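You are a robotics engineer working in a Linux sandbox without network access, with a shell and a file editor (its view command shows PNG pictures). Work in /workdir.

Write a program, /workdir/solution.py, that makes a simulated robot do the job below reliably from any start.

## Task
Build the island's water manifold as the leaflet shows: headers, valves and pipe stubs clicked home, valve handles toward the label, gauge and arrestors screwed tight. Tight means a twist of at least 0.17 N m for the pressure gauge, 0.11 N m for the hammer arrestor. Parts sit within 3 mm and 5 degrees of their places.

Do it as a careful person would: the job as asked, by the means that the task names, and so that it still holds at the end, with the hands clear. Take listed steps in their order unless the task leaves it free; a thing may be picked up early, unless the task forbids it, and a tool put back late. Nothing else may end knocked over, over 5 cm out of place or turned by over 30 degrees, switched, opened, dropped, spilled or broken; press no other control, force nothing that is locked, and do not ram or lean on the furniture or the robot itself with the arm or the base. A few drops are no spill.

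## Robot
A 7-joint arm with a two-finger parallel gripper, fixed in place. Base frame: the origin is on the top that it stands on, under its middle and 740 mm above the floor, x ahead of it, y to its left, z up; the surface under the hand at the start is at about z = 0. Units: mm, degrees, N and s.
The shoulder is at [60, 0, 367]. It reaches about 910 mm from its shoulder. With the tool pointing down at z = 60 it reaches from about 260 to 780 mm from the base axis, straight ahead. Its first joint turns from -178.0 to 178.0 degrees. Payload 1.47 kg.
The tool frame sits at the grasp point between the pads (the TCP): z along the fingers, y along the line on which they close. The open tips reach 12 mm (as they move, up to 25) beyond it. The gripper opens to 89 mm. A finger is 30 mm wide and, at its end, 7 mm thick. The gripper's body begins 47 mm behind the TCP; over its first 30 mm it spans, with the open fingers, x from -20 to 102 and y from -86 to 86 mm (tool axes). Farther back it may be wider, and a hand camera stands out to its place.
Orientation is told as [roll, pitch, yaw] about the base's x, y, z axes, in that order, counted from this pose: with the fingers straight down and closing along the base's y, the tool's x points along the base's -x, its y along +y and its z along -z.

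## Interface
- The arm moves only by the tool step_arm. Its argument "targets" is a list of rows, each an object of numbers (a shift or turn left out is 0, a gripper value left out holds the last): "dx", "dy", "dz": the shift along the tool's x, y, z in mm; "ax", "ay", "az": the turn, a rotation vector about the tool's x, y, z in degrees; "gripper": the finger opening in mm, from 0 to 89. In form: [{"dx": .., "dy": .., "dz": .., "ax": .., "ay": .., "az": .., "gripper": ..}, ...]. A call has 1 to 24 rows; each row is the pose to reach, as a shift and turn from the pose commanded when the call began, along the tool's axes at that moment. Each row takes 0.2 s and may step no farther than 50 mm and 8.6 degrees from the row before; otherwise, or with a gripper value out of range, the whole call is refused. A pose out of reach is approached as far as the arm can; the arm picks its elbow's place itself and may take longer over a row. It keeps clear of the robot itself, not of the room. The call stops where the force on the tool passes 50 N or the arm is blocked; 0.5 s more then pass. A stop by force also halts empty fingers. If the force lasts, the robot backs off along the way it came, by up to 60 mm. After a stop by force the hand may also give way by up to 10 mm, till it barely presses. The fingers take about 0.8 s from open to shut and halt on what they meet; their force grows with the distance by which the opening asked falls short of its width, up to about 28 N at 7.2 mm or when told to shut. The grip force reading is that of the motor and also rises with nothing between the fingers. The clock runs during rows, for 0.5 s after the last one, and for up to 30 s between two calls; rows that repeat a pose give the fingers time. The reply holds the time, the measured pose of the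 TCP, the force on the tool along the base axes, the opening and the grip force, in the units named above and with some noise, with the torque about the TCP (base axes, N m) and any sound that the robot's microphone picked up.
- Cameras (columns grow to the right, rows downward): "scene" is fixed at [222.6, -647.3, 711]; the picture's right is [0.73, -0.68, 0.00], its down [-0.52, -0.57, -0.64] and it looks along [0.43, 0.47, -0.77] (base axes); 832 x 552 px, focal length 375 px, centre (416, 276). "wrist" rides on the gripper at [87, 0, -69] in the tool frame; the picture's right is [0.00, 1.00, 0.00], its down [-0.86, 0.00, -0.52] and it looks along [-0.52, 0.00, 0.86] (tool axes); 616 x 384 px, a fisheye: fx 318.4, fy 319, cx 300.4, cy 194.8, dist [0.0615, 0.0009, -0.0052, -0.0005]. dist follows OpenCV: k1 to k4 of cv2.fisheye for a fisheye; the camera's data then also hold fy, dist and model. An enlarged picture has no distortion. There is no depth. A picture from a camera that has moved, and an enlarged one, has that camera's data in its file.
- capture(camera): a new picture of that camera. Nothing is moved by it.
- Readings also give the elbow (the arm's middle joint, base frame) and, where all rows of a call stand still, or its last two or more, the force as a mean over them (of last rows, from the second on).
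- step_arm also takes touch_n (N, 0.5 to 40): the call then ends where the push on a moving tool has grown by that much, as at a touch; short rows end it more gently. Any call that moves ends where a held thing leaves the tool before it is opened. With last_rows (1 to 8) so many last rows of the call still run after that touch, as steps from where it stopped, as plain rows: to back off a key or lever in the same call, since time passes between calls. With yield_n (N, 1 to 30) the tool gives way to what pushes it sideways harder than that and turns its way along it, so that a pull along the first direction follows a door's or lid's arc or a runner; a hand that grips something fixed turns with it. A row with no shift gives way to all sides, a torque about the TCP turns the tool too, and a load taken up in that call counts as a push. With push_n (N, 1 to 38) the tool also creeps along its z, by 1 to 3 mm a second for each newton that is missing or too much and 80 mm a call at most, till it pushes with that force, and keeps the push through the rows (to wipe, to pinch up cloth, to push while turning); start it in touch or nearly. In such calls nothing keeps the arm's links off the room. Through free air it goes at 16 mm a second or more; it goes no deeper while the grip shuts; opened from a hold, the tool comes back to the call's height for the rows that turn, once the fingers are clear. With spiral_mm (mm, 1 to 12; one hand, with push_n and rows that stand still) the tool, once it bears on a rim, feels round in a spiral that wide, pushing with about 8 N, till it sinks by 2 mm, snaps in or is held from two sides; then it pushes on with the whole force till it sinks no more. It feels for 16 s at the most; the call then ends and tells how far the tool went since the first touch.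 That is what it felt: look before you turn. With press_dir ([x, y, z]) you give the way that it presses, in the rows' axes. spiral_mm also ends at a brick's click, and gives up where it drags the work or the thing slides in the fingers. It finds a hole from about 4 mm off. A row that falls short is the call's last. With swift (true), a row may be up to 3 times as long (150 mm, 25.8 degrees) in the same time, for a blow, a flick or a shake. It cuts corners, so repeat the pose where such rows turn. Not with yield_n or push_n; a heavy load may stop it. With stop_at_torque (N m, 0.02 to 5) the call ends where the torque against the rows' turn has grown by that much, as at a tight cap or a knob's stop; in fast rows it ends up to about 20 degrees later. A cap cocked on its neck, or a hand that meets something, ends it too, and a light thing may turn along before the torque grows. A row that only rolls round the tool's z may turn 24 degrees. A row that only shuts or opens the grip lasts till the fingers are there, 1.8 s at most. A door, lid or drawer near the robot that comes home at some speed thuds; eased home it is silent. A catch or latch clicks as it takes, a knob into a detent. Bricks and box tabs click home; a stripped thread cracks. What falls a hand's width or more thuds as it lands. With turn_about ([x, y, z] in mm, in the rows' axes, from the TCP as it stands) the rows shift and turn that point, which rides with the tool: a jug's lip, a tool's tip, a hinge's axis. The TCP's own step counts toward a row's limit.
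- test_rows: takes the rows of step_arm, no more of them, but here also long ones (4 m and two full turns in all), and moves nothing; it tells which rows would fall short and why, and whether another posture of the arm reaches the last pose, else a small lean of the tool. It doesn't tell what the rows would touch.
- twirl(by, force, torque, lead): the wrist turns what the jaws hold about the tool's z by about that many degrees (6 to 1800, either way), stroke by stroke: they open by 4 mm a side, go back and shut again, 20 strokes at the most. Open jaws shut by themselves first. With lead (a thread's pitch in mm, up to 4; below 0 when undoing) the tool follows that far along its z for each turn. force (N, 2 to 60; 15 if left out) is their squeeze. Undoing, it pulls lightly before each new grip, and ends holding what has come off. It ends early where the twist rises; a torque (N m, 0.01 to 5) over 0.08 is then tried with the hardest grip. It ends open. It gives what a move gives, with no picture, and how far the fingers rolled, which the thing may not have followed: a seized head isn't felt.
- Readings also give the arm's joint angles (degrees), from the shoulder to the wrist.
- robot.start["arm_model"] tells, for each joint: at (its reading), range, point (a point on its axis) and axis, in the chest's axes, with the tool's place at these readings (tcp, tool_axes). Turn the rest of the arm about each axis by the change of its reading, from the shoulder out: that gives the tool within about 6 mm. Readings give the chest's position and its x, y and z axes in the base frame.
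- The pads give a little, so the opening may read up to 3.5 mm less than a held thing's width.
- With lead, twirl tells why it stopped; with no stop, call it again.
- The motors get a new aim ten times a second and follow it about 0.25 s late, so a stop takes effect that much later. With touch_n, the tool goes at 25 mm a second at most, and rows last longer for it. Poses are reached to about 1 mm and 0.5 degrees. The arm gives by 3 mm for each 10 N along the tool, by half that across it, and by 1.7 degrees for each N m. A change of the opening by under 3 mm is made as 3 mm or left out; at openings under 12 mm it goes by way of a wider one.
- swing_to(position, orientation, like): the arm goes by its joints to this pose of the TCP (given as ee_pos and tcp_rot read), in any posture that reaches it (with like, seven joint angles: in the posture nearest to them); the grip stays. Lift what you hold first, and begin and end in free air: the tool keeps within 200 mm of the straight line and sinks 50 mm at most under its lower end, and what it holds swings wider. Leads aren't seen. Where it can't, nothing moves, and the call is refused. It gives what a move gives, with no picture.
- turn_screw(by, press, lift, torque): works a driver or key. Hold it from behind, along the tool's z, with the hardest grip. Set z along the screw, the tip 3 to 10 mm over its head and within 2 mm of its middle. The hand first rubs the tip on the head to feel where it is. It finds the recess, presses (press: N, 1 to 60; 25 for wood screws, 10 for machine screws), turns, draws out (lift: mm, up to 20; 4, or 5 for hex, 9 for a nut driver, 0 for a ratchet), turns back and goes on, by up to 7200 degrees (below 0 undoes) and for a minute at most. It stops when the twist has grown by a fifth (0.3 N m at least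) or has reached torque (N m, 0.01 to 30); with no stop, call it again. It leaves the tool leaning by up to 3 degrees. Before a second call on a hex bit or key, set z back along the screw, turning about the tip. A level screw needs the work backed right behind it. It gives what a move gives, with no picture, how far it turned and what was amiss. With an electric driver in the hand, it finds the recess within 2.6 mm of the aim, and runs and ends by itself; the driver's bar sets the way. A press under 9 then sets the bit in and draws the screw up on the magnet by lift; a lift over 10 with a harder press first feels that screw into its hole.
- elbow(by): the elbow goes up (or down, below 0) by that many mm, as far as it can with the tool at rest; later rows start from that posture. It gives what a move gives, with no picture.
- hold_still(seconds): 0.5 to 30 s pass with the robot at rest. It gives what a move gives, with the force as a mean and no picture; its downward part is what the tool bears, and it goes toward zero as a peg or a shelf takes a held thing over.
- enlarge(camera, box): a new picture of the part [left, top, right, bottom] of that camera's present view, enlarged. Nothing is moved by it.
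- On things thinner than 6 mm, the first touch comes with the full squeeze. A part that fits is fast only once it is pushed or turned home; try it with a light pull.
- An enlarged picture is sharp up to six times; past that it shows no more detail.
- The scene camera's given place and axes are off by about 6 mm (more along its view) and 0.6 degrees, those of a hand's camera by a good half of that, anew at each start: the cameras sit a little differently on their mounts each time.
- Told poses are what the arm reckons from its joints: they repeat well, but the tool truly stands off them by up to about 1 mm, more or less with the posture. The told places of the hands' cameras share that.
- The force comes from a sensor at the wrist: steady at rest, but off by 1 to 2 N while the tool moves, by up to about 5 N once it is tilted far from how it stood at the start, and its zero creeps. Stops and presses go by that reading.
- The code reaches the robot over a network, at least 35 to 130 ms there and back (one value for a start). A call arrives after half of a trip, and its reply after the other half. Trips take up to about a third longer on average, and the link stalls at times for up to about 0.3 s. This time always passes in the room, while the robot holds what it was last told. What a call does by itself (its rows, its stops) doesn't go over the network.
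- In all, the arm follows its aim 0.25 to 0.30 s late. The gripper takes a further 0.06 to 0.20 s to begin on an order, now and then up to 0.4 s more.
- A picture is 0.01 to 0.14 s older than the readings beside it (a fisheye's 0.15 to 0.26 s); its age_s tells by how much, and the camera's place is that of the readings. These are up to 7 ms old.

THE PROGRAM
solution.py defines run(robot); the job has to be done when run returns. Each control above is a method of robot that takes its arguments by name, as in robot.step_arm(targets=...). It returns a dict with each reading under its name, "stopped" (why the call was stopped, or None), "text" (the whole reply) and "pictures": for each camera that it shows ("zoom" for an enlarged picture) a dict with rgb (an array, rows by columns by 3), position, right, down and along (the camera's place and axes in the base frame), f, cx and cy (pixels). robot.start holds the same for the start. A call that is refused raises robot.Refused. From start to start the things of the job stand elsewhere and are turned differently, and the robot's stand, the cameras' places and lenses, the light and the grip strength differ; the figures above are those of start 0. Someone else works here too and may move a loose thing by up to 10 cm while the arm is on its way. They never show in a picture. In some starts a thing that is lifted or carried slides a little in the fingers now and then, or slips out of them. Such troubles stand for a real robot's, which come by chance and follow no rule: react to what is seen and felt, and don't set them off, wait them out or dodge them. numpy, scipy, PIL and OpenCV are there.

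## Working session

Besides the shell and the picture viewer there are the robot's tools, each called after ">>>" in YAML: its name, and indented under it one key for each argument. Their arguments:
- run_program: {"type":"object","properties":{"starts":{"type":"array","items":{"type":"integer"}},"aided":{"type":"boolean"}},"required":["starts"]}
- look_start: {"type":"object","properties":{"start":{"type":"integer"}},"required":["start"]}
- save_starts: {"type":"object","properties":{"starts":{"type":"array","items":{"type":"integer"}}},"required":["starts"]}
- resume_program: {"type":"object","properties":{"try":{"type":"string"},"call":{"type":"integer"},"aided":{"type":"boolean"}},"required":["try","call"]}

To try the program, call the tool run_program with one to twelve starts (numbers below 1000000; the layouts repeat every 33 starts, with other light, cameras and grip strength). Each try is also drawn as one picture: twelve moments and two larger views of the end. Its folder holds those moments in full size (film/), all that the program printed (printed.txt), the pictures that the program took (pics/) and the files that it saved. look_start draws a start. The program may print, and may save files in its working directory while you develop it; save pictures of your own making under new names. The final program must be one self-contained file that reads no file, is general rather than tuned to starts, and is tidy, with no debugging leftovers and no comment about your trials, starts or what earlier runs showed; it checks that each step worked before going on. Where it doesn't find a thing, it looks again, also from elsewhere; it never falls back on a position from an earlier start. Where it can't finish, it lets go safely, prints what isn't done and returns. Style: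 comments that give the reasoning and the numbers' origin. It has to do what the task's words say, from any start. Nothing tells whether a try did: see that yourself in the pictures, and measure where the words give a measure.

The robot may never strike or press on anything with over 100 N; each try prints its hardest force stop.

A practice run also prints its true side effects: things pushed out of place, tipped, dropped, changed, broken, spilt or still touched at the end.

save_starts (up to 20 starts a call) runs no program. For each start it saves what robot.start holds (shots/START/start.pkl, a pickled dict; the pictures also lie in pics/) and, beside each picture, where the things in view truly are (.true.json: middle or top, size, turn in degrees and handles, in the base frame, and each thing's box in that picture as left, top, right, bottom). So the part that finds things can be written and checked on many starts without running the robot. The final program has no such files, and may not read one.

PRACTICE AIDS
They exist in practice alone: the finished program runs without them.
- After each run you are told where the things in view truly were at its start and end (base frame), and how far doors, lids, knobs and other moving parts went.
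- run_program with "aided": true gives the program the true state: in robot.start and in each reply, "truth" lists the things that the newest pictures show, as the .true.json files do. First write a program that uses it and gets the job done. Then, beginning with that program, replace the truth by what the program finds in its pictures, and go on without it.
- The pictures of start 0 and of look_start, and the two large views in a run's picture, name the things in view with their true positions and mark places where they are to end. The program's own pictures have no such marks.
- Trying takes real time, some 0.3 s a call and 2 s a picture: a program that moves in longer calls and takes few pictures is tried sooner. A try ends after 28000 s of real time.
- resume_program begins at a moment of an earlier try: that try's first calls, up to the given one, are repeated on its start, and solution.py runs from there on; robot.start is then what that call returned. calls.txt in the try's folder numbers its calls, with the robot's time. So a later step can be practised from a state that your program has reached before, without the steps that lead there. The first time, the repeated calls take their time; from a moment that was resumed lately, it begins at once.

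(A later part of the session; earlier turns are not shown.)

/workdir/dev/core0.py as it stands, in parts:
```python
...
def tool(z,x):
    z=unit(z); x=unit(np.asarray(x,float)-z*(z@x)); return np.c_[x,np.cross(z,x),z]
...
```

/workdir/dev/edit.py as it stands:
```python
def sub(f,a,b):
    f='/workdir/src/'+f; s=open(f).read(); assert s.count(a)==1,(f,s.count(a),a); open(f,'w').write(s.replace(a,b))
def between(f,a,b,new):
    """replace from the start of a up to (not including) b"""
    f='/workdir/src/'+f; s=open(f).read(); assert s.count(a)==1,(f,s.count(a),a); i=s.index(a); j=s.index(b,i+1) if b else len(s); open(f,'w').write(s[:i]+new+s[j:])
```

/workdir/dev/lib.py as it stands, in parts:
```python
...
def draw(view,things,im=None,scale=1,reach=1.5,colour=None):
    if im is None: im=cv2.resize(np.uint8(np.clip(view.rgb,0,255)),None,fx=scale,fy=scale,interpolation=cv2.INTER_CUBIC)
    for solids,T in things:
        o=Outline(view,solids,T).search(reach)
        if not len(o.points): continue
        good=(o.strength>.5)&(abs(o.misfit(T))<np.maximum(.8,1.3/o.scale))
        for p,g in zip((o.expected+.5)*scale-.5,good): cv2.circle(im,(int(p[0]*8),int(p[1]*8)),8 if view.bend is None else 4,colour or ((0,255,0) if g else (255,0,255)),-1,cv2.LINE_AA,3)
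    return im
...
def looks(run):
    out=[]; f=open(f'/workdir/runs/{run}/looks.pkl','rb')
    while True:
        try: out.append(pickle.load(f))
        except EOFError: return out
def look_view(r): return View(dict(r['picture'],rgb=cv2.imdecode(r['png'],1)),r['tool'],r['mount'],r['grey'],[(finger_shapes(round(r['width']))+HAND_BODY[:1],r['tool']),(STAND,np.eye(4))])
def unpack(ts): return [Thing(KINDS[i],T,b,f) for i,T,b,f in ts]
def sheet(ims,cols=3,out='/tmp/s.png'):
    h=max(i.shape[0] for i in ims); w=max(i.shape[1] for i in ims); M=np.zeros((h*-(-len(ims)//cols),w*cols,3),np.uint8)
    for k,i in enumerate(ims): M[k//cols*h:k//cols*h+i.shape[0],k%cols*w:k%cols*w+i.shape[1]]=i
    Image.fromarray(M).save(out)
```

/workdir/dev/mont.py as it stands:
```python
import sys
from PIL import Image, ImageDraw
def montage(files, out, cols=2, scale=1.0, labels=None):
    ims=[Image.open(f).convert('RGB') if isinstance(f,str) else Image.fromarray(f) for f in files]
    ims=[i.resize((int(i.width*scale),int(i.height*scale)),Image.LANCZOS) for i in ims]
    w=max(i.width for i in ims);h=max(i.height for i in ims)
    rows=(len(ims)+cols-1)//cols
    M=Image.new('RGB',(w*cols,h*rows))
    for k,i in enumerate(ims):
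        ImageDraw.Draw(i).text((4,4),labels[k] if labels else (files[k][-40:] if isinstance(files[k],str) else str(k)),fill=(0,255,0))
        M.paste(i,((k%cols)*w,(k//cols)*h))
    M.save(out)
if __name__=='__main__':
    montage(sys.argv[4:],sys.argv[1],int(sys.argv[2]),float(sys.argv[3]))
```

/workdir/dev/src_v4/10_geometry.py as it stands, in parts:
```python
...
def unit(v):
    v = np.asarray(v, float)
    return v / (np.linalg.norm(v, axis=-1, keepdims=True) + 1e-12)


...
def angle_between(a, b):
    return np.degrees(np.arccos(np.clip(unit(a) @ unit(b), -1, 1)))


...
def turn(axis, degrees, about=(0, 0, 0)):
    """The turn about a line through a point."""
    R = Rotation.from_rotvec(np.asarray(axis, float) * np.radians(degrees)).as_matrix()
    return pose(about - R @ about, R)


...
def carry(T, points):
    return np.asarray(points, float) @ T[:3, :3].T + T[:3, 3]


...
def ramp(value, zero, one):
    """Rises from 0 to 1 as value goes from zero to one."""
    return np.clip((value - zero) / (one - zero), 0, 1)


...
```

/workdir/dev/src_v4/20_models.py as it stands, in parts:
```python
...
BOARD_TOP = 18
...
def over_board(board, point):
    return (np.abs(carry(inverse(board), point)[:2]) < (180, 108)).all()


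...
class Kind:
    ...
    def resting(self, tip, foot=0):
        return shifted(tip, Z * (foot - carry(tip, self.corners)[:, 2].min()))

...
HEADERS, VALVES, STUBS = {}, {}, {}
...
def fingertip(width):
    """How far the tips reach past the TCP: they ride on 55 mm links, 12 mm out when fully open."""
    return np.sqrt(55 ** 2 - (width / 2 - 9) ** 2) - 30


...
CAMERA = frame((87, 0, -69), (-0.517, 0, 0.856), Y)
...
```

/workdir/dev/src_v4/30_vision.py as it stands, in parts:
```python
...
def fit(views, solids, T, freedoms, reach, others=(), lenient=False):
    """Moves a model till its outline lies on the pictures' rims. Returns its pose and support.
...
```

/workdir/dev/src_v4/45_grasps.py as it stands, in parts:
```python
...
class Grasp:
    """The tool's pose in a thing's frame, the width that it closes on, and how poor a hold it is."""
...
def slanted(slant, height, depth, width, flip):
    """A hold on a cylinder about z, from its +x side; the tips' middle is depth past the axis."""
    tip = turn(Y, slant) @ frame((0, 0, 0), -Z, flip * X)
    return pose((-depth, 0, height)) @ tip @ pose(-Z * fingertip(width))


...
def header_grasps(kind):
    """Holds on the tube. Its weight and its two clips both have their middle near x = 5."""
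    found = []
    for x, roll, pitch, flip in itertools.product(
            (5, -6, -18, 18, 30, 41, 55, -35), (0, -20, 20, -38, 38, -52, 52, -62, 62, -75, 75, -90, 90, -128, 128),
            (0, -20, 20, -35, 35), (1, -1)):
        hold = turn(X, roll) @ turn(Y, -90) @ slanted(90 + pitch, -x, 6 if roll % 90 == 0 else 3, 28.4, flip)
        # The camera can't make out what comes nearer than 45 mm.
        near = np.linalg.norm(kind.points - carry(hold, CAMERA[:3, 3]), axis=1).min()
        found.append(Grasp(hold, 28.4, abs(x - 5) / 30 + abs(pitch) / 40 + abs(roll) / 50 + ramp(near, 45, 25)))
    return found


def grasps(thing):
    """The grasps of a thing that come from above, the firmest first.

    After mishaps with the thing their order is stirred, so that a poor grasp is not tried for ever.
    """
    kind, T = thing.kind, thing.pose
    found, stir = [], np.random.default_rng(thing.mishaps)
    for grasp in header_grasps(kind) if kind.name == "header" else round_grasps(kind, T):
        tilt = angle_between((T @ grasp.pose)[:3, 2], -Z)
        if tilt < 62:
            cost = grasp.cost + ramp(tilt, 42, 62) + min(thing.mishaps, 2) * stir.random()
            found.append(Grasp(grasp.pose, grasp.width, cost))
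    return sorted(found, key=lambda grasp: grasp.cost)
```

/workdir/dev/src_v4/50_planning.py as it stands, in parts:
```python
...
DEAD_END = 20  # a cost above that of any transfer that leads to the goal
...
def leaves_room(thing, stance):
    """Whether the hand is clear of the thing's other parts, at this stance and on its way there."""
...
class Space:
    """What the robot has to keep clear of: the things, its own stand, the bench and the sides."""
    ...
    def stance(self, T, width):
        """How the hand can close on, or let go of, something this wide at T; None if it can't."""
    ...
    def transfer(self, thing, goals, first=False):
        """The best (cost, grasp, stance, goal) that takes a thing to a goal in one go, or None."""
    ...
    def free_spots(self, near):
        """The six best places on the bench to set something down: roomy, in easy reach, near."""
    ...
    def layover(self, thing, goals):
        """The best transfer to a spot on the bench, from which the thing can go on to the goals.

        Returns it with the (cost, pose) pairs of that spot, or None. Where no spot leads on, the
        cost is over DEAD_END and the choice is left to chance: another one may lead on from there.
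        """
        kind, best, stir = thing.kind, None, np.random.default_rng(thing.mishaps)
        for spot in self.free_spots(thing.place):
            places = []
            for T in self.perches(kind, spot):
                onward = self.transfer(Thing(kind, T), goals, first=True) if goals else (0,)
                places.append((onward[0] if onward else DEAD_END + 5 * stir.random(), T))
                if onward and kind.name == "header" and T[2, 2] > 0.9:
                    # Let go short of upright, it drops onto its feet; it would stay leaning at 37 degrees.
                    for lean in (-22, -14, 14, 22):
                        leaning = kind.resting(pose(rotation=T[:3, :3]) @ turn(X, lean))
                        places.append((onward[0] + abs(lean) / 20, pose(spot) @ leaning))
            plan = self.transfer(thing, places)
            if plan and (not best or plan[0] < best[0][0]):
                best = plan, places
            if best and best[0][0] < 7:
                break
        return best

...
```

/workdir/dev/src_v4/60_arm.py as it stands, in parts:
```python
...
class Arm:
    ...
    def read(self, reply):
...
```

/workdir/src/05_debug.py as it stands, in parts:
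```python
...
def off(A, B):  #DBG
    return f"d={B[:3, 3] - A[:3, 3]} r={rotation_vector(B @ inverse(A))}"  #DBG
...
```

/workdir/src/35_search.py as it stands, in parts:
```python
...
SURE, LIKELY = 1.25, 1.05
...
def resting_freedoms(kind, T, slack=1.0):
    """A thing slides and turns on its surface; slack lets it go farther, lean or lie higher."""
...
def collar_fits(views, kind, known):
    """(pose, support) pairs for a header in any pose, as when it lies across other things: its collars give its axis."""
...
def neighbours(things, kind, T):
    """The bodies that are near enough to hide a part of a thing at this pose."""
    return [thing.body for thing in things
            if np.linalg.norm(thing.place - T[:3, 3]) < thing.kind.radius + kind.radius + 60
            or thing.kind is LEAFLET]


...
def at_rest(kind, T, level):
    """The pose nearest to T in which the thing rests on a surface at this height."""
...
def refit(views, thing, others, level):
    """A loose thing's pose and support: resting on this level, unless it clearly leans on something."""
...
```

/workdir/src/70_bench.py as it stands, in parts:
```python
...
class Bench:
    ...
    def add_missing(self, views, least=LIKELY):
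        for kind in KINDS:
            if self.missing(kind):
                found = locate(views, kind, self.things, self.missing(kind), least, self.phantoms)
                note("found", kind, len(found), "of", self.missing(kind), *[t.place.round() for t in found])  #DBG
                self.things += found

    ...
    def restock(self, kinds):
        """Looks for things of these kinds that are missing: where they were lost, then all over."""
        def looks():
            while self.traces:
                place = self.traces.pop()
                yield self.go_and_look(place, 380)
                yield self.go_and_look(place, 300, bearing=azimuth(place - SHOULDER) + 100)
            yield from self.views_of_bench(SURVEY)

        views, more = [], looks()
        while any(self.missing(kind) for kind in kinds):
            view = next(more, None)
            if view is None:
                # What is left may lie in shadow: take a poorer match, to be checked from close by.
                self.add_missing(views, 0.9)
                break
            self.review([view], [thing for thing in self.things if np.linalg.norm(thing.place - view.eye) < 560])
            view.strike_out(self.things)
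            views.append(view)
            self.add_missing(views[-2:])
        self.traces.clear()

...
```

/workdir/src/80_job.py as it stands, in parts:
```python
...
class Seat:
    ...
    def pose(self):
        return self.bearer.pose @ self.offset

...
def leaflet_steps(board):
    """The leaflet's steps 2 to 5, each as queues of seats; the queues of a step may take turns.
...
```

```bash
cd /workdir && sed -n '217,258p;281,335p' runs/074_start832261/log.txt | sed 's/np.float64//g' | cut -c1-170; awk '$1>1050 && $1<1070 || $1>1110 && $1<1128' runs/074_start832261/trace.txt | cut -c1-220; cat > /tmp/a.py <<'E'
from lib import *
L=looks('074_start832261'); print([round(r['t']) for r in L]); ims=[]
for t0 in (646,660,760,920,1075,1135):
    k=min(range(len(L)),key=lambda k:abs(L[k]['t']-t0)); r=L[k]
    im=draw(look_view(r),[t.body for t in unpack(L[k+1]['things']) if t.kind.name=='header']); cv2.putText(im,str(r['t']),(5,20),0,.6,(255,255,0)); ims.append(im)
sheet(ims,2)
E
dev/py /tmp/a.py
```

```text
STAGED DROP red header on header [246.5 207.8 122. ] t 638.40
lost sight of red header [246.9 207.6 122.5]
red header candidate [244.7 229.7  21. ] [0. 0. 1.] 0.42 0.32 0.73
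red header candidate [240.5 122.5  39. ] [0. 0. 1.] 0.29 0.23 0.53
red header candidate [239.  102.6  37.8] [ 1.  -0.1 -0. ] 0.21 0.21 0.42
red header candidate [240.3 122.5  37.8] [-1.  0.  0.] 0.26 0.21 0.47
red header candidate [242.9 180.4  21. ] [-0.  0.  1.] 0.28 0.15 0.43
red header candidate [239.7 102.4  39. ] [0. 0. 1.] 0.29 0.22 0.51
red header candidate [239.2 119.9  21. ] [0. 0. 1.] 0.24 0.25 0.49
red header candidate [269.3 339.8  41. ] [-0.  0. -1.] 0.24 0.57 0.81
red header candidate [243.9 211.   41. ] [-0. -0. -1.] 0.45 0.64 1.09
red header candidate [247.8 320.9  41. ] [-0.  0. -1.] 0.32 0.40 0.71
red header candidate [241.  125.7  59. ] [-0. -0. -1.] 0.34 0.28 0.62
red header candidate [245.7 250.6  41. ] [ 0. -0. -1.] 0.24 0.26 0.50
red header candidate [245.9 273.7  41. ] [ 0.  0. -1.] 0.20 0.21 0.41
red header candidate [313.7  69.9  59. ] [ 0. -0. -1.] 0.10 0.21 0.30
  merits [(1.09), (0.81), (0.73), (0.71), (0.62), (0.53), (0.51), (0.5)]
found red header 1 of 1 [244. 211.  41.]
FOUND red header [243.9 211.   41. ] x [0.03, 1.0, -0.0] z [-0.0, -0.0, -1.0] raised False t 652.70
plan red header [244.  211.7  46.3] None t 661.30
  layover None
  pick blue header [264.7 205.9  21. ] alone d=[-1.3  0.1  0. ] r=[0. 0. 0.] both d=[-0.3  0.1  0. ] r=[-0.   0.1  0. ]
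  gripped 28.30 of 28.40 aim [-0.1  0.3  0.5] F [-1.   0.9  0.6] tilt 0.04 open 34
  hold blue header still 125.76 0.57 d=[-0.8 -1.7  0.1] r=[ 0.7 -0.2 -0.3]
  hold blue header slid 130.79 0.58 d=[-1.1 -1.8  0.1] r=[ 0.9  0.2 -0.3]
   ! 738.60 step_arm {'touch_n': 4} {'stopped': 'stopped in row 11: the force on the tool changed by as much as was asked; the commanded po'}
  set down blue header [ 72.4 395.   39.9] short by 0.48 [-0.4 -1.2 -4.8]
lost sight of red header [244.1 211.8  48.8]
SETBACK take something is no longer where it was t 755.60
  merits []
found red header 0 of 1
  merits []
found red header 0 of 1
red header candidate [-43.9 508.   19.8] [-0.9 -0.5 -0. ] 0.34 0.85 1.19
red header candidate [ 12.7 394.3  19.7] [-0.9 -0.4 -0. ] 0.59 0.66 1.25
red header candidate [  3.5 412.6  19.8] [-0.9 -0.4 -0. ] 0.38 0.65 1.03
red header candidate [ 14.8 397.8  41. ] [ 0. -0. -1.] 0.45 0.48 0.94
red header candidate [ 15.5 396.2  40.9] [ 0. -0. -1.] 0.46 0.54 1.01
red header candidate [-25.4 490.3  41. ] [-0.  0. -1.] 0.35 0.36 0.70
  merits [(1.25), (1.19), (1.03), (1.01), (0.94), (0.7)]
found red header 1 of 1 [ 13. 394.  20.]
FOUND red header [ 12.7 394.3  19.7] x [-0.43, 0.9, -0.01] z [-0.9, -0.43, -0.0] raised False t 768.30
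  merits [(1.49), (1.1), (1.01), (0.94), (0.91), (0.68)]
found red header 1 of 1 [ 222. -175.   38.]
plan red header [ 222.4 -174.1   37.9] None t 938.20
  layover ((27.0), array([  15.1, -431.5,   19.8]))
  pick red header [ 223.7 -171.7   39.5] alone d=[1.3 2.4 1.7] r=[-2.   8.6  0.4] both d=[1.3 2.4 1.7] r=[-2.   8.6  0.4]
  gripped 28.10 of 28.40 aim [-0.   0.1 -0. ] F [0.9 0.3 1.8] tilt 37.92 open 34
   refused [-101.9   16.    -8.5  126.3  -91.8  -35.6   62.3] [-110.6   20.4   -2.3  122.5  -58.9   -9.3   31.7] it found no way ther
  hold red header still 161.02 0.79 d=[-1.1 -0.4 -0.1] r=[-1.5 -0.1 -1.2]
  set down red header [   0.8 -449.5   36. ] short by -1.58 [ 0.1 -0.1 -2.9]
plan blue header [ 46.  377.4  21. ] 2.79 t 1039.20
  pick blue header [ 45.8 377.4  21. ] alone d=[-0.5 -0.2  0. ] r=[-0.   0.  -0.1] both d=[-0.2 -0.  -0. ] r=[-0.  0. -0.]
  gripped 28.10 of 28.40 aim [ 0.2 -0.4  0.5] F [-0.8  0.7 -0.2] tilt 20.00 open 34
   ! 1066.00 step_arm {'touch_n': 20} {'stopped': 'stopped in row 6: the held thing left the tool; the commanded pose is now the measured one'}
SETBACK blue header the part slipped out of the fingers t 1066.00
lost sight of blue header [ 45.9 376.8  50.9]
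blue header candidate [ 48.5 375.7  21. ] [-0. -0.  1.] 0.71 1.00 1.71
blue header candidate [ 48.2 376.2  19.8] [-0.4  0.9 -0. ] 0.50 0.57 1.08
blue header candidate [ 49.1 374.4  19.8] [ 0.4 -0.9  0. ] 0.51 0.53 1.03
blue header candidate [ 54.6 379.5  40.9] [ 0.  0. -1.] 0.42 0.72 1.14
blue header candidate [ 74.7 385.7  41. ] [ 0.  0. -1.] 0.26 0.39 0.66
blue header candidate [ 94.6 395.4  41. ] [ 0.  0. -1.] 0.16 0.30 0.46
  merits [(1.71), (1.14), (1.08), (1.03), (0.66), (0.46)]
found blue header 1 of 1 [ 49. 376.  21.]
plan blue header [ 48.6 375.4  21. ] 2.78 t 1095.30
  pick blue header [ 48.5 375.4  21. ] alone d=[-0.8 -0.3  0. ] r=[-0.   0.   0.2] both d=[-0.1  0.  -0. ] r=[-0.   0.   0.1]
  gripped 28.10 of 28.40 aim [0.3 0.4 0. ] F [ 0.2  0.2 -0.4] tilt 20.02 open 34
   ! 1125.10 step_arm  {'stopped': 'stopped in row 3: the held thing left the tool; the commanded pose is now the measured one'}
SETBACK blue header the part slipped out of the fingers t 1125.10
lost sight of blue header [ 38.4 397.4  86.7]
  measure blue header 1 0.00 d=[0. 0. 0.] r=[0. 0. 0.]
  measure blue header 2 0.00 d=[0. 0. 0.] r=[0. 0. 0.]
  measure blue header 3 0.04 d=[-0.7 -1.2  0.5] r=[-0.5  0.  -0.1]
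blue header candidate [ 29.8 425.5  19.8] [-0.5  0.8 -0. ] 0.74 0.97 1.72
blue header candidate [ 29.8 425.2  21. ] [-0. -0.  1.] 0.59 0.48 1.07
blue header candidate [ 46.  437.1  19.7] [-0.5  0.8 -0. ] 0.43 0.48 0.91
blue header candidate [ 36.  428.6  41. ] [ 0.  0. -1.] 0.33 0.80 1.13
blue header candidate [ 51.2 438.7  41. ] [-0. -0. -1.] 0.32 0.53 0.85
blue header candidate [ 22.5 420.9  41. ] [-0. -0. -1.] 0.40 0.47 0.86
  merits [(1.72), (1.13), (1.07), (0.91), (0.86), (0.85)]
found blue header 1 of 1 [ 30. 426.  20.]
plan blue header [ 28.5 425.2  19.8] None t 1178.30
  layover ((9.3), array([315.7, 228.2,  25.2]))
  pick blue header [ 28.9 424.7  19.8] alone d=[ 0.6 -0.5  0. ] r=[-0.2  0.2 -0.2] both d=[ 0.4 -0.5  0. ] r=[-0.2  0.2 -0.1]
  gripped 28.30 of 28.40 aim [-0.6 -0.5  0.1] F [-0.4  0.3  0.2] tilt 27.97 open 34
  hold blue header still 142.94 0.89 d=[-1.   0.3  0.9] r=[0.1 0.  0. ]
   ! 1249.10 step_arm {'touch_n': 4} {'stopped': 'stopped in row 11: the force on the tool changed by as much as was asked; the commanded po'}
  set down blue header [333.6 244.4  39.3] short by 0.36 [-0.7 -0.4 -3.8]
plan blue header [315.4 226.9  21. ] 3.92 t 1271.10
  pick blue header [315.1 227.5  21.1] alone d=[ 0.3  1.6 -0. ] r=[ 0.1 -0.1 -0.2] both d=[-0.3  0.6  0.1] r=[ 0.1  0.1 -0. ]
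  gripped 28.10 of 28.40 aim [-0.2 -0.4  0.1] F [-0.   0.3  1.6] tilt 37.91 open 34
  sight board 0.74 d=[ 1.   0.8 -0.1] r=[0. 0. 0.]
  hold blue header still 329.64 0.77 d=[-0.9 -1.6 -1.5] r=[-0.9 -3.1  0.7]
  insert blue header of 21 [0. 0.] F [-2.7 -0.6  0.9] [-0.4 -0.8 12.4] d=[-0.4 -0.8 12.4] r=[-0.1  0.2 -0.2] tilt 40.59
  pushed d=[-0.9  0.3  1. ] r=[ 0.1  0.5 -0.1] [ 2.3 -0.9 23.5] 0
   ! 1373.20 step_arm {'touch_n': 4} {'stopped': 'stopped in row 19: the force on the tool changed by as much as was asked; the commanded po'}
1051.50 swing_to   [ 76.  416.4 159. ] e [-0.2  0.  -0.3] F [-0.7 -0.1 -0.3] M [ -2. -12.  -1.] w 49.90 q [ 87  21   0 118   0  63 -19] 
1053.20 swing_to   [ 72.2 420.7 132.7] e [-0.3 -0.2  0.5] F [-0.3 -0.5 -0.3] M [ 4. -9. -3.] w 49.90 q [ 93  23  -2 120  -4  57  26] 
1055.00 swing_to   [ 66.  425.3 107. ] e [ 0.5  0.1 -0.2] F [-0.4  0.3 -0.4] M [ -7. -12.  -3.] w 49.90 q [ 97  26  -4 121  -9  52  70] 
1056.10 hold_still   [ 66.1 425.2 107. ] e [ 0.6 -0.  -0.2] F [-0.4  0.3 -0.4] M [-8. -8. -5.] w 49.90 q [ 96  26  -4 121  -9  52  70] 
1057.50 step_arm 1  [ 66.1 425.1 107. ] e [ 0.6 -0.1 -0.2] F [-0.4  0.3 -0.4] M [ -7. -12.  -3.] w 34.10 q [ 96  26  -4 121  -9  52  70] 
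1059.70 step_arm 8 {'touch_n': 6} [ 72.3 414.3  71.3] e [ 0.4  0.3 -0.2] F [-0.8 -0.2 -0.5] M [ -1. -17.   0.] w 34.10 q [ 96  30  -4 123 -10  46  70] 
1063.00 step_arm 13 {'touch_n': 5} [ 77.4 404.3  42. ] e [-0.  -0.2  0.6] F [-0.4 -0.1 -0.2] M [  0. -10.  -2.] w 34.10 q [ 95  33  -4 124 -11  41  71] 
1064.20 step_arm 1  [ 77.1 404.6  42.1] e [-0.3  0.1  0.7] F [-0.8  0.7 -0.2] M [-2. 11. -2.] w 28.10 q [ 95  33  -4 124 -11  41  71] 
1066.00 step_arm 6 {'touch_n': 20} [ 77.4 404.   71.7] e [-0.  -0.5  0.3] F [-0.6 -0.1 -0.4] M [ -1. -14.  -1.] w 0.00 q [ 95  28  -4 125 -11  45  70] {'stopped': 'stopped in row 6: the held thing left the tool; the comm
1069.50 step_arm 12 {'touch_n': 15} [ 65.1 425.4 137.7] e [-0.2  0.7  0.2] F [-0.7 -0.2 -0.5] M [  0. -15.  -1.] w 0.00 q [ 96  22  -2 121 -10  56  70] 
1110.60 swing_to   [ 60.5 420.6 129.3] e [-0.1 -0.4 -0.2] F [-0.3 -0.2  0. ] M [ 1. -8. -3.] w 49.90 q [ 99  24  -5 120  -8  57 -64] 
1112.30 swing_to   [ 72.5 420.9 107.1] e [ 0.  -0.3 -0.1] F [-0.3  0.1 -0.1] M [ -3. -10.  -3.] w 49.90 q [  94   26   -2  121   -9   52 -106] 
1113.40 hold_still   [ 72.5 420.7 107.2] e [ 0.  -0.5 -0. ] F [-0.5  0.1 -0.3] M [ -6. -13.  -3.] w 49.90 q [  94   26   -2  121   -9   52 -106] 
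1115.00 step_arm 1  [ 72.5 420.7 107.2] e [ 0.  -0.5 -0. ] F [-0.4  0.1 -0.3] M [ -6. -11.  -3.] w 34.10 q [  94   26   -2  121   -9   52 -106] 
1117.30 step_arm 8 {'touch_n': 6} [ 77.8 409.5  71.7] e [-0.1  0.1  0.2] F [-0.1  0.  -0.5] M [-3. -6. -4.] w 34.10 q [  93   29   -2  123  -10   46 -105] 
1120.50 step_arm 13 {'touch_n': 5} [ 82.9 399.3  41.6] e [ 0.4 -0.2  0.2] F [-0.2 -0.4 -0.6] M [ 1. -8. -3.] w 34.10 q [  92   33   -2  125  -11   41 -105] 
1121.80 step_arm 1  [ 82.2 399.8  41.7] e [-0.3  0.3  0.3] F [ 0.2  0.2 -0.4] M [ 15. -11.  -2.] w 28.10 q [  92   33   -2  125  -11   41 -105] 
1123.60 step_arm 6 {'touch_n': 20} [ 82.7 399.3  71.3] e [ 0.2 -0.2 -0.1] F [-0.3 -0.2 -4.6] M [  9. -19.  -3.] w 28.10 q [  93   28   -3  126  -10   45 -106] 
1125.10 step_arm 3  [ 72.8 421.5 107. ] e [ 0.4  0.3 -0.2] F [-0.1 -0.4 -0.8] M [ 1. -7. -4.] w 0.00 q [  93   26   -1  121   -9   52 -107] {'stopped': 'stopped in row 3: the held thing left the tool; the commanded pose 
[248, 253, 270, 279, 282, 352, 357, 370, 375, 449, 454, 507, 512, 514, 600, 603, 653, 658, 661, 694, 751, 756, 760, 764, 768, 775, 778, 865, 868, 927, 936, 938, 1039, 1077, 1091, 1095, 1161, 1175, 1178, 1268, 1271, 1407, 1410, 1496, 1500, 1574]
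```

View /tmp/s.png

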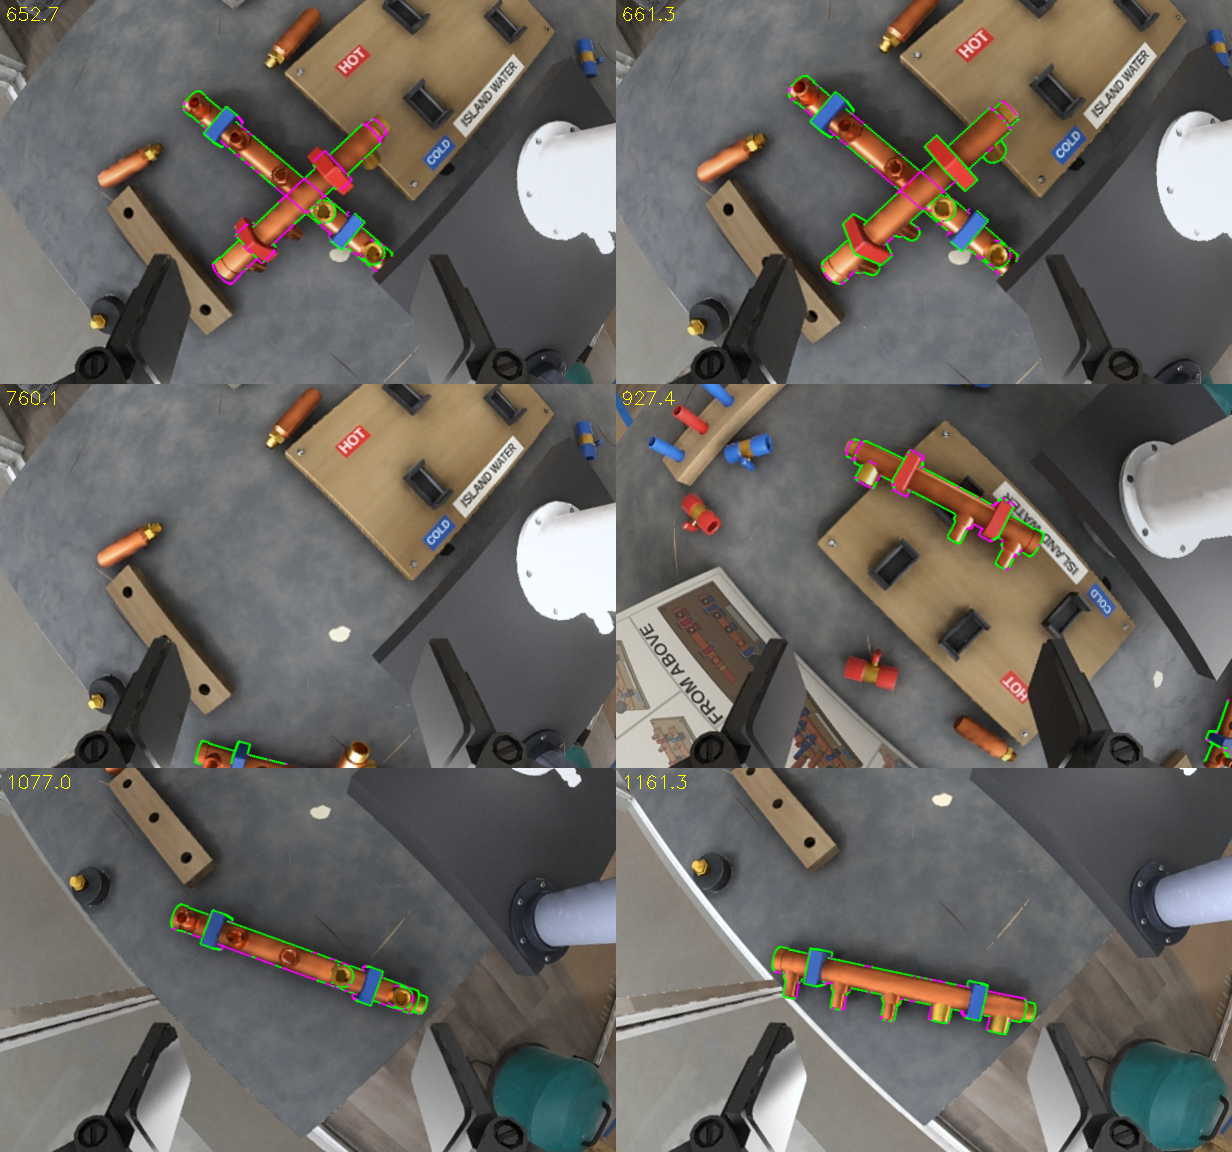

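```bash
cd /workdir && cat dev/slips.py; cat > /tmp/s.py <<'E'
import glob,re,collections
picks=collections.Counter(); lost=collections.Counter(); slides=collections.defaultdict(list)
for f in sorted(glob.glob('runs/0[3-7]*/log.txt')):
    L=open(f).read().splitlines(); cur=None; ev=[]
    for i,l in enumerate(L):
        m=re.match(r'  pick (?:blue |red )?(\w+)',l)
        if m: cur=m.group(1); staged=False; seen=False
        m=re.match(r'  gripped .*tilt ([\d.]+)',l)
        if m: tilt=round(float(m.group(1))); picks[cur]+=1; picks[cur,tilt]+=cur=='header'
        if 'STAGED' in l: staged=True
        if 'SETBACK' in l and 'slipped' in l and not staged: lost[cur]+=1; lost[cur,tilt]+=cur=='header'; ev.append(f'{cur}:OUT({tilt})')
        m=re.match(r'  hold .* slid ([\d.]+) ([\d.]+) d=\[(.*?)\] r=\[(.*?)\]',l)
        if m and not seen:
            p=re.match(r'  hold .* still ([\d.]+)',L[i-1])
            if p and float(m.group(1))>1.2*float(p.group(1))+15:
                d=[float(x) for x in m.group(3).split()]; r=[float(x) for x in m.group(4).split()]; seen=True
                ev.append(f'{cur}:slid({sum(x*x for x in d)**.5:.0f}mm,{sum(x*x for x in r)**.5:.0f}deg)'); slides[cur].append(1)
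    if ev: print(f[5:-8],*ev)
for k in picks:
    if picks[k]: print(k,picks[k],lost[k],len(slides.get(k,[])),end=' | ')
E
python3 /tmp/s.py
```

```text
import glob,re,numpy as np
n=0
for r in sorted(glob.glob('runs/0[34]*_start*')):
    try: L=open(r+'/log.txt').read().split('\n')
    except: continue
    if not any(l.startswith('board [') for l in L): continue
    n+=1
    b=[l for l in L if l.startswith('board [')][0]
    B=np.array(re.findall(r'-?\d+\.?\d*',b)[:4],float)
    c,s=np.cos(np.radians(B[3])),np.sin(np.radians(B[3]))
    loc=lambda p:(np.array([[c,s],[-s,c]])@(p[:2]-B[:2])).round()
    vec=lambda l:np.array(re.findall(r'-?\d+\.?\d*',l[l.index('['):l.index(']')]),float)
    for i,l in enumerate(L):
        if l.startswith('SETBACK') and 'slipped' in l:
            pk=[m for m in L[:i] if m.startswith('  pick')][-1]
            lost=[m for m in L[i:i+6] if m.startswith('lost')]
            kind=l[8:l.index(' the part')]
            fnd=[m for m in L[i:] if m.startswith('found '+kind) and '[' in m]
            print(r[5:],kind,'pick',loc(vec(pk)),'lost',lost and (loc(vec(lost[0])),vec(lost[0])[2]),'found',fnd and loc(vec(fnd[0])))
print(n)
032_start2 gauge:slid(3mm,2deg)
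032_start3 header:slid(3mm,9deg)
032_start7 stub:slid(6mm,2deg)
033_start1 arrestor:OUT(32)
033_start12 header:slid(8mm,4deg) stub:OUT(20)
033_start17 header:slid(3mm,1deg) header:slid(4mm,0deg)
033_start3 arrestor:slid(3mm,0deg)
033_start7 stub:slid(4mm,0deg)
034_start1 gauge:slid(5mm,12deg) valve:OUT(0)
034_start17 valve:slid(6mm,2deg)
034_start3 stub:slid(8mm,4deg)
034_start4 header:OUT(20)
035_start11 gauge:slid(4mm,2deg)
035_start2 gauge:slid(4mm,3deg)
036_start15 valve:OUT(30)
036_start16 arrestor:OUT(30) valve:OUT(44)
036_start18 valve:slid(2mm,8deg) valve:slid(2mm,6deg)
037_start46 valve:OUT(20) valve:OUT(0)
037_start53 header:OUT(15) valve:OUT(0) stub:OUT(20)
037_start54 gauge:slid(7mm,2deg) stub:slid(11mm,2deg) stub:slid(11mm,0deg)
037_start55 gauge:slid(3mm,1deg)
039_start56 valve:slid(11mm,2deg) valve:OUT(30) stub:OUT(20)
039_start57 valve:slid(4mm,1deg) valve:slid(4mm,2deg)
039_start60 valve:slid(15mm,2deg) valve:slid(3mm,7deg) valve:slid(4mm,8deg) valve:slid(2mm,7deg) valve:slid(4mm,10deg) valve:slid(3mm,7deg)
039_start87 gauge:slid(4mm,1deg)
040_start62 gauge:slid(3mm,1deg) gauge:slid(4mm,14deg)
040_start63 header:slid(2mm,6deg)
042_start69 arrestor:slid(4mm,3deg) valve:OUT(10)
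042_start70 header:OUT(20) header:slid(2mm,4deg) gauge:OUT(35) valve:OUT(30)
043_start165007 header:slid(7mm,2deg) valve:slid(5mm,15deg)
043_start33001 valve:OUT(0)
043_start660010 header:slid(2mm,0deg)
043_start77391 valve:OUT(20) valve:OUT(30)
048_start2031 gauge:slid(3mm,2deg) valve:OUT(30)
048_start2071 arrestor:OUT(31) valve:slid(5mm,3deg)
048_start2078 valve:slid(3mm,7deg)
050_start135312 valve:slid(3mm,3deg)
056_start135312 stub:OUT(40)
063_start144477 header:slid(14mm,18deg) header:slid(13mm,14deg)
064_start165007 header:slid(15mm,16deg) header:OUT(20) header:slid(11mm,8deg)
064_start33001 header:OUT(29)
064_start396009 header:OUT(38)
064_start77391 header:OUT(38)
068_start628051 arrestor:slid(4mm,2deg) gauge:slid(7mm,0deg) gauge:slid(3mm,0deg) arrestor:OUT(30)
070_start152919 header:slid(3mm,10deg) header:slid(4mm,0deg) valve:OUT(31) valve:slid(8mm,15deg) valve:slid(2mm,6deg) stub:slid(10mm,24deg)
074_start832261 header:OUT(20) header:OUT(20)
header 236 9 14 | ('header', 0) 55 0 0 | ('header', 20) 124 5 0 | arrestor 146 4 3 | valve 427 14 18 | stub 369 4 6 | gauge 95 1 12 | ('header', 38) 19 2 0 | ('header', 15) 8 1 0 | ('header', 28) 11 0 0 | ('header', 34) 3 0 0 | ('header', 25) 3 0 0 | ('header', 52) 9 0 0 | ('header', 13) 1 0 0 | ('header', 29) 1 1 0 | ('header', 30) 1 0 0 | ('header', 18) 1 0 0 | 
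```

```bash
cd /workdir && cat > /tmp/a.py <<'E'
from lib import *
import lib,time,collections
lib.note=lambda *a,**k: None
L=looks('074_start832261')
r=[r for r in L if r['t']>690][0]; th=unpack(r['things']); t=[t for t in th if t.kind is HEADERS['red']][0]
print(t.pose, t.raised)
sp=Space([o for o in th if o is not t]); G=grasps(t); print(len(G))
for g in G:
    st=sp.stance(t.pose@g.pose,g.width)
    if st: print(g.pose[:3,3].round(),g.pose[:3,2],round(g.cost,1),round(st.cost,1),leaves_room(t,st),round(angle_between(st.tool[:3,2],-Z)))
print(sp.free_spots(t.place))
E
dev/py /tmp/a.py | head -70
```

```text
[[  0.    0.7  -0.7 244. ]
 [  1.   -0.1  -0.1 211.7]
 [ -0.2  -0.7  -0.7  46.3]
 [  0.    0.    0.    1. ]] True
160
[ 18. -17. -13.] [0.  0.8 0.6] 3.0 2.3 False 13
[ 18. -17. -13.] [0.  0.8 0.6] 3.0 4.0 False 13
[ 41. -19.   0.] [ 0.  1. -0.] 3.3 1.7 False 48
[ 30. -17. -13.] [0.  0.8 0.6] 3.4 0.3 False 13
[ 30. -17. -13.] [0.  0.8 0.6] 3.4 2.1 False 13
[ 26. -16. -12.] [-0.3  0.7  0.6] 3.5 2.3 False 30
[ 26. -16. -12.] [-0.3  0.7  0.6] 3.6 0.4 False 30
[ 55. -19.   0.] [ 0.  1. -0.] 3.8 2.4 False 48
[ 55. -19.   0.] [ 0.  1. -0.] 3.8 1.9 False 48
[ 41. -17. -13.] [0.  0.8 0.6] 3.8 0.3 False 13
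[ 41. -17. -13.] [0.  0.8 0.6] 3.8 2.1 False 13
[ 38. -17.   0.] [-0.3  0.9 -0. ] 3.8 1.2 False 55
[ 22. -16. -12.] [0.3 0.7 0.6] 3.9 2.0 False 14
[ 38. -16. -12.] [-0.3  0.7  0.6] 3.9 0.2 False 30
[ 38. -16. -12.] [-0.3  0.7  0.6] 3.9 2.0 False 30
[ 32. -14. -11.] [-0.6  0.6  0.5] 4.0 1.7 False 45
[ 22. -16. -12.] [0.3 0.7 0.6] 4.1 2.5 False 14
[ 49. -17.   0.] [-0.3  0.9 -0. ] 4.1 1.4 False 55
[ 55. -17. -13.] [0.  0.8 0.6] 4.2 1.4 False 13
[ 55. -17. -13.] [0.  0.8 0.6] 4.2 2.1 False 13
[ 33. -16. -12.] [0.3 0.7 0.6] 4.3 1.6 False 14
[ 49. -16. -12.] [-0.3  0.7  0.6] 4.3 0.2 False 30
[ 49. -16. -12.] [-0.3  0.7  0.6] 4.3 1.9 False 30
[ 16. -14. -11.] [0.6 0.6 0.5] 4.3 6.2 False 27
[ 44. -14. -11.] [-0.6  0.6  0.5] 4.4 1.5 False 45
[ 63. -17.   0.] [-0.3  0.9 -0. ] 4.6 1.3 False 55
[ 27. -14. -11.] [0.6 0.6 0.5] 4.6 4.5 False 27
[ 47. -16. -12.] [0.3 0.7 0.6] 4.7 1.2 False 14
[ 63. -16. -12.] [-0.3  0.7  0.6] 4.7 0.2 False 30
[ 63. -16. -12.] [-0.3  0.7  0.6] 4.7 1.7 False 30
[ 55. -14. -11.] [-0.6  0.6  0.5] 4.8 1.4 False 45
[ 33. -16. -12.] [0.3 0.7 0.6] 4.8 1.9 False 14
[ 41. -14. -11.] [0.6 0.6 0.5] 5.1 3.4 False 27
[ 69. -14. -11.] [-0.6  0.6  0.5] 5.3 1.4 False 45
[ 16. -14. -11.] [0.6 0.6 0.5] 5.3 4.1 False 27
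[ 47. -16. -12.] [0.3 0.7 0.6] 5.6 1.4 False 14
[ 27. -14. -11.] [0.6 0.6 0.5] 5.6 2.5 False 27
[ 41. -14. -11.] [0.6 0.6 0.5] 6.1 2.1 False 27
[array([ 45.8, 378.5,   0. ]), array([  15.1, -431.5,    0. ]), array([555.7, 228. ,   0. ]), array([ 225.2, -341.7,    0. ]), array([255.7, 288.3,   0. ]), array([ 375.2, -311.8,    0. ])]
```

```bash
cd /workdir && cat > /tmp/e.py <<'E'
from edit import *
between('45_grasps.py','''    found = []
    for x, roll, pitch, flip in''','''def grasps(thing)''','''    rolls = [0, 180] + [side * roll for roll in (20, 38, 52, 62, 75, 90, 128, 150) for side in (-1, 1)]
    found = []
    for x, roll, pitch, depth, flip in itertools.product(
            (5, -6, -18, 18, 30, 41, 55, -35), rolls, (0, -20, 20, -35, 35), (10, 6, 3), (1, -1)):
        # The farther the tips pass the axis, the safer the hold; but slanting ones soon meet the bench.
        if (depth == 10 and abs(roll) + abs(pitch) > 20) or (depth == 3 and roll % 90 == 0):
            continue
        hold = turn(X, roll) @ turn(Y, -90) @ slanted(90 + pitch, -x, depth, 28.4, flip)
        # The camera can't make out what comes nearer than 45 mm.
        near = np.linalg.norm(kind.points - carry(hold, CAMERA[:3, 3]), axis=1).min()
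        cost = abs(x - 5) / 30 + abs(pitch) / 40 + abs(roll) / 50 + ramp(near, 45, 25) + ramp(depth, 10, 2) ** 2
        found.append(Grasp(hold, 28.4, cost))
    return found


''')
sub('50_planning.py','''                places.append((onward[0] if onward else DEAD_END + 5 * stir.random(), T))
                if onward and kind.name == "header" and T[2, 2] > 0.9:
                    # Let go short of upright, it drops onto its feet; it would stay leaning at 37 degrees.
                    for lean in (-22, -14, 14, 22):
                        leaning = kind.resting(pose(rotation=T[:3, :3]) @ turn(X, lean))
                        places.append((onward[0] + abs(lean) / 20, pose(spot) @ leaning))
''','''                cost = onward[0] if onward else DEAD_END + 5 * stir.random()
                places.append((cost, T))
                # A header is rolled a quarter turn at a time: from its back to its side, and on to its feet.
                if kind.name == "header" and (onward if T[2, 2] > 0.9 else thing.pose[2, 2] < -0.3):
                    # Let go short of that, it drops the rest of the way; it would stay leaning at 37 degrees.
                    for lean in (-22, -14, 14, 22):
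                        leaning = kind.resting(pose(rotation=T[:3, :3]) @ turn(X, lean))
                        places.append((cost + abs(lean) / 20, pose(spot) @ leaning))
''')
sub('70_bench.py','''            self.add_missing(views[-2:])
''','''            self.add_missing(views[-2:], LIKELY if len(views) > 1 else SURE)  # one view leaves the depth open
''')
E
dev/py /tmp/e.py; cat > /tmp/a.py <<'E'
from lib import *
import lib,time,collections
lib.note=lambda *a,**k: None
L=looks('074_start832261'); K=HEADERS['red']
def show(g): return (g.pose[:3,3].round(),g.pose[:3,2].round(2),'depth',round(carry(g.pose,Z*fingertip(28.4))[1:]@unit(g.pose[1:3,2])))
if sys.argv[1]=='a':
  r=[r for r in L if r['t']>690][0]; th=unpack(r['things']); t=[t for t in th if t.kind is K][0]
  seat=leaflet_steps(th[0])[0][1][0]; sp=Space([o for o in th if o is not t]); t0=time.time()
  print(sp.transfer(t,seat.goals),time.time()-t0); p=sp.layover(t,seat.goals); print(p and (p[0][0],show(p[0][1]),p[0][3]),time.time()-t0)
else:
 for a,b in ((936,938),(658,661),(370,375),(279,282),(512,514),(775,778)):
  R=[min(L,key=lambda r:abs(r['t']-x)) for x in (a,b)]; V=[look_view(r) for r in R]; th=unpack(R[0]['things']); t=[t for t in th if t.kind is K][0]; o=[x for x in th if x is not t]
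  lev=BOARD_TOP*over_board(th[0].pose,t.place); N=neighbours(o,K,t.pose); T=at_rest(K,t.pose,lev)
  fl=fit(V,K.solids,T,resting_freedoms(K,T,.5),7,N); rf=refit(V,t,N,lev); F=sorted(collar_fits(V,K,o),key=lambda e:-e[1])
  print(a,'flat',round(fl[1],2),'refit',round(rf[1],2),'collar',F and (round(F[0][1],2),off(rf[0],F[0][0])))
E
dev/py /tmp/a.py a & dev/py /tmp/a.py b; wait
```

```text
936 flat 0.68 refit 0.68 collar (np.float64(0.8), 'd=[-0.4 -0.1  2. ] r=[-3.1  9.4 -0.2]')
658 flat 0.31 refit 0.84 collar (np.float64(0.85), 'd=[ 0.2 -0.   1. ] r=[-0.4  0.3  0. ]')
370 flat 0.37 refit 0.87 collar (np.float64(0.86), 'd=[-0.1 -0.2 -0.4] r=[-0.8 -0.4 -0.2]')
279 flat 0.29 refit 0.77 collar (np.float64(0.77), 'd=[-0.  0. -0.] r=[ 0.3 -0.3 -0.1]')
512 flat 0.82 refit 0.82 collar (np.float64(0.83), 'd=[0.1 0.1 0.8] r=[-0.2  0.4 -0. ]')
775 flat 0.37 refit 0.79 collar (np.float64(0.83), 'd=[-0.3  0.2  2.1] r=[-1.5 -0.  -0.3]')
None 0.6211569309234619
(np.float64(26.510880081385636), (array([ 30., -11., -19.]), array([0. , 0.5, 0.9]), 'depth', 3), array([[ -0.5,  -0.2,   0.8,  45.8],
       [ -0.9,   0.1,  -0.5, 378.5],
       [  0. ,  -1. ,  -0.2,  23.7],
       [  0. ,   0. ,   0. ,   1. ]])) 149.72501015663147
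```

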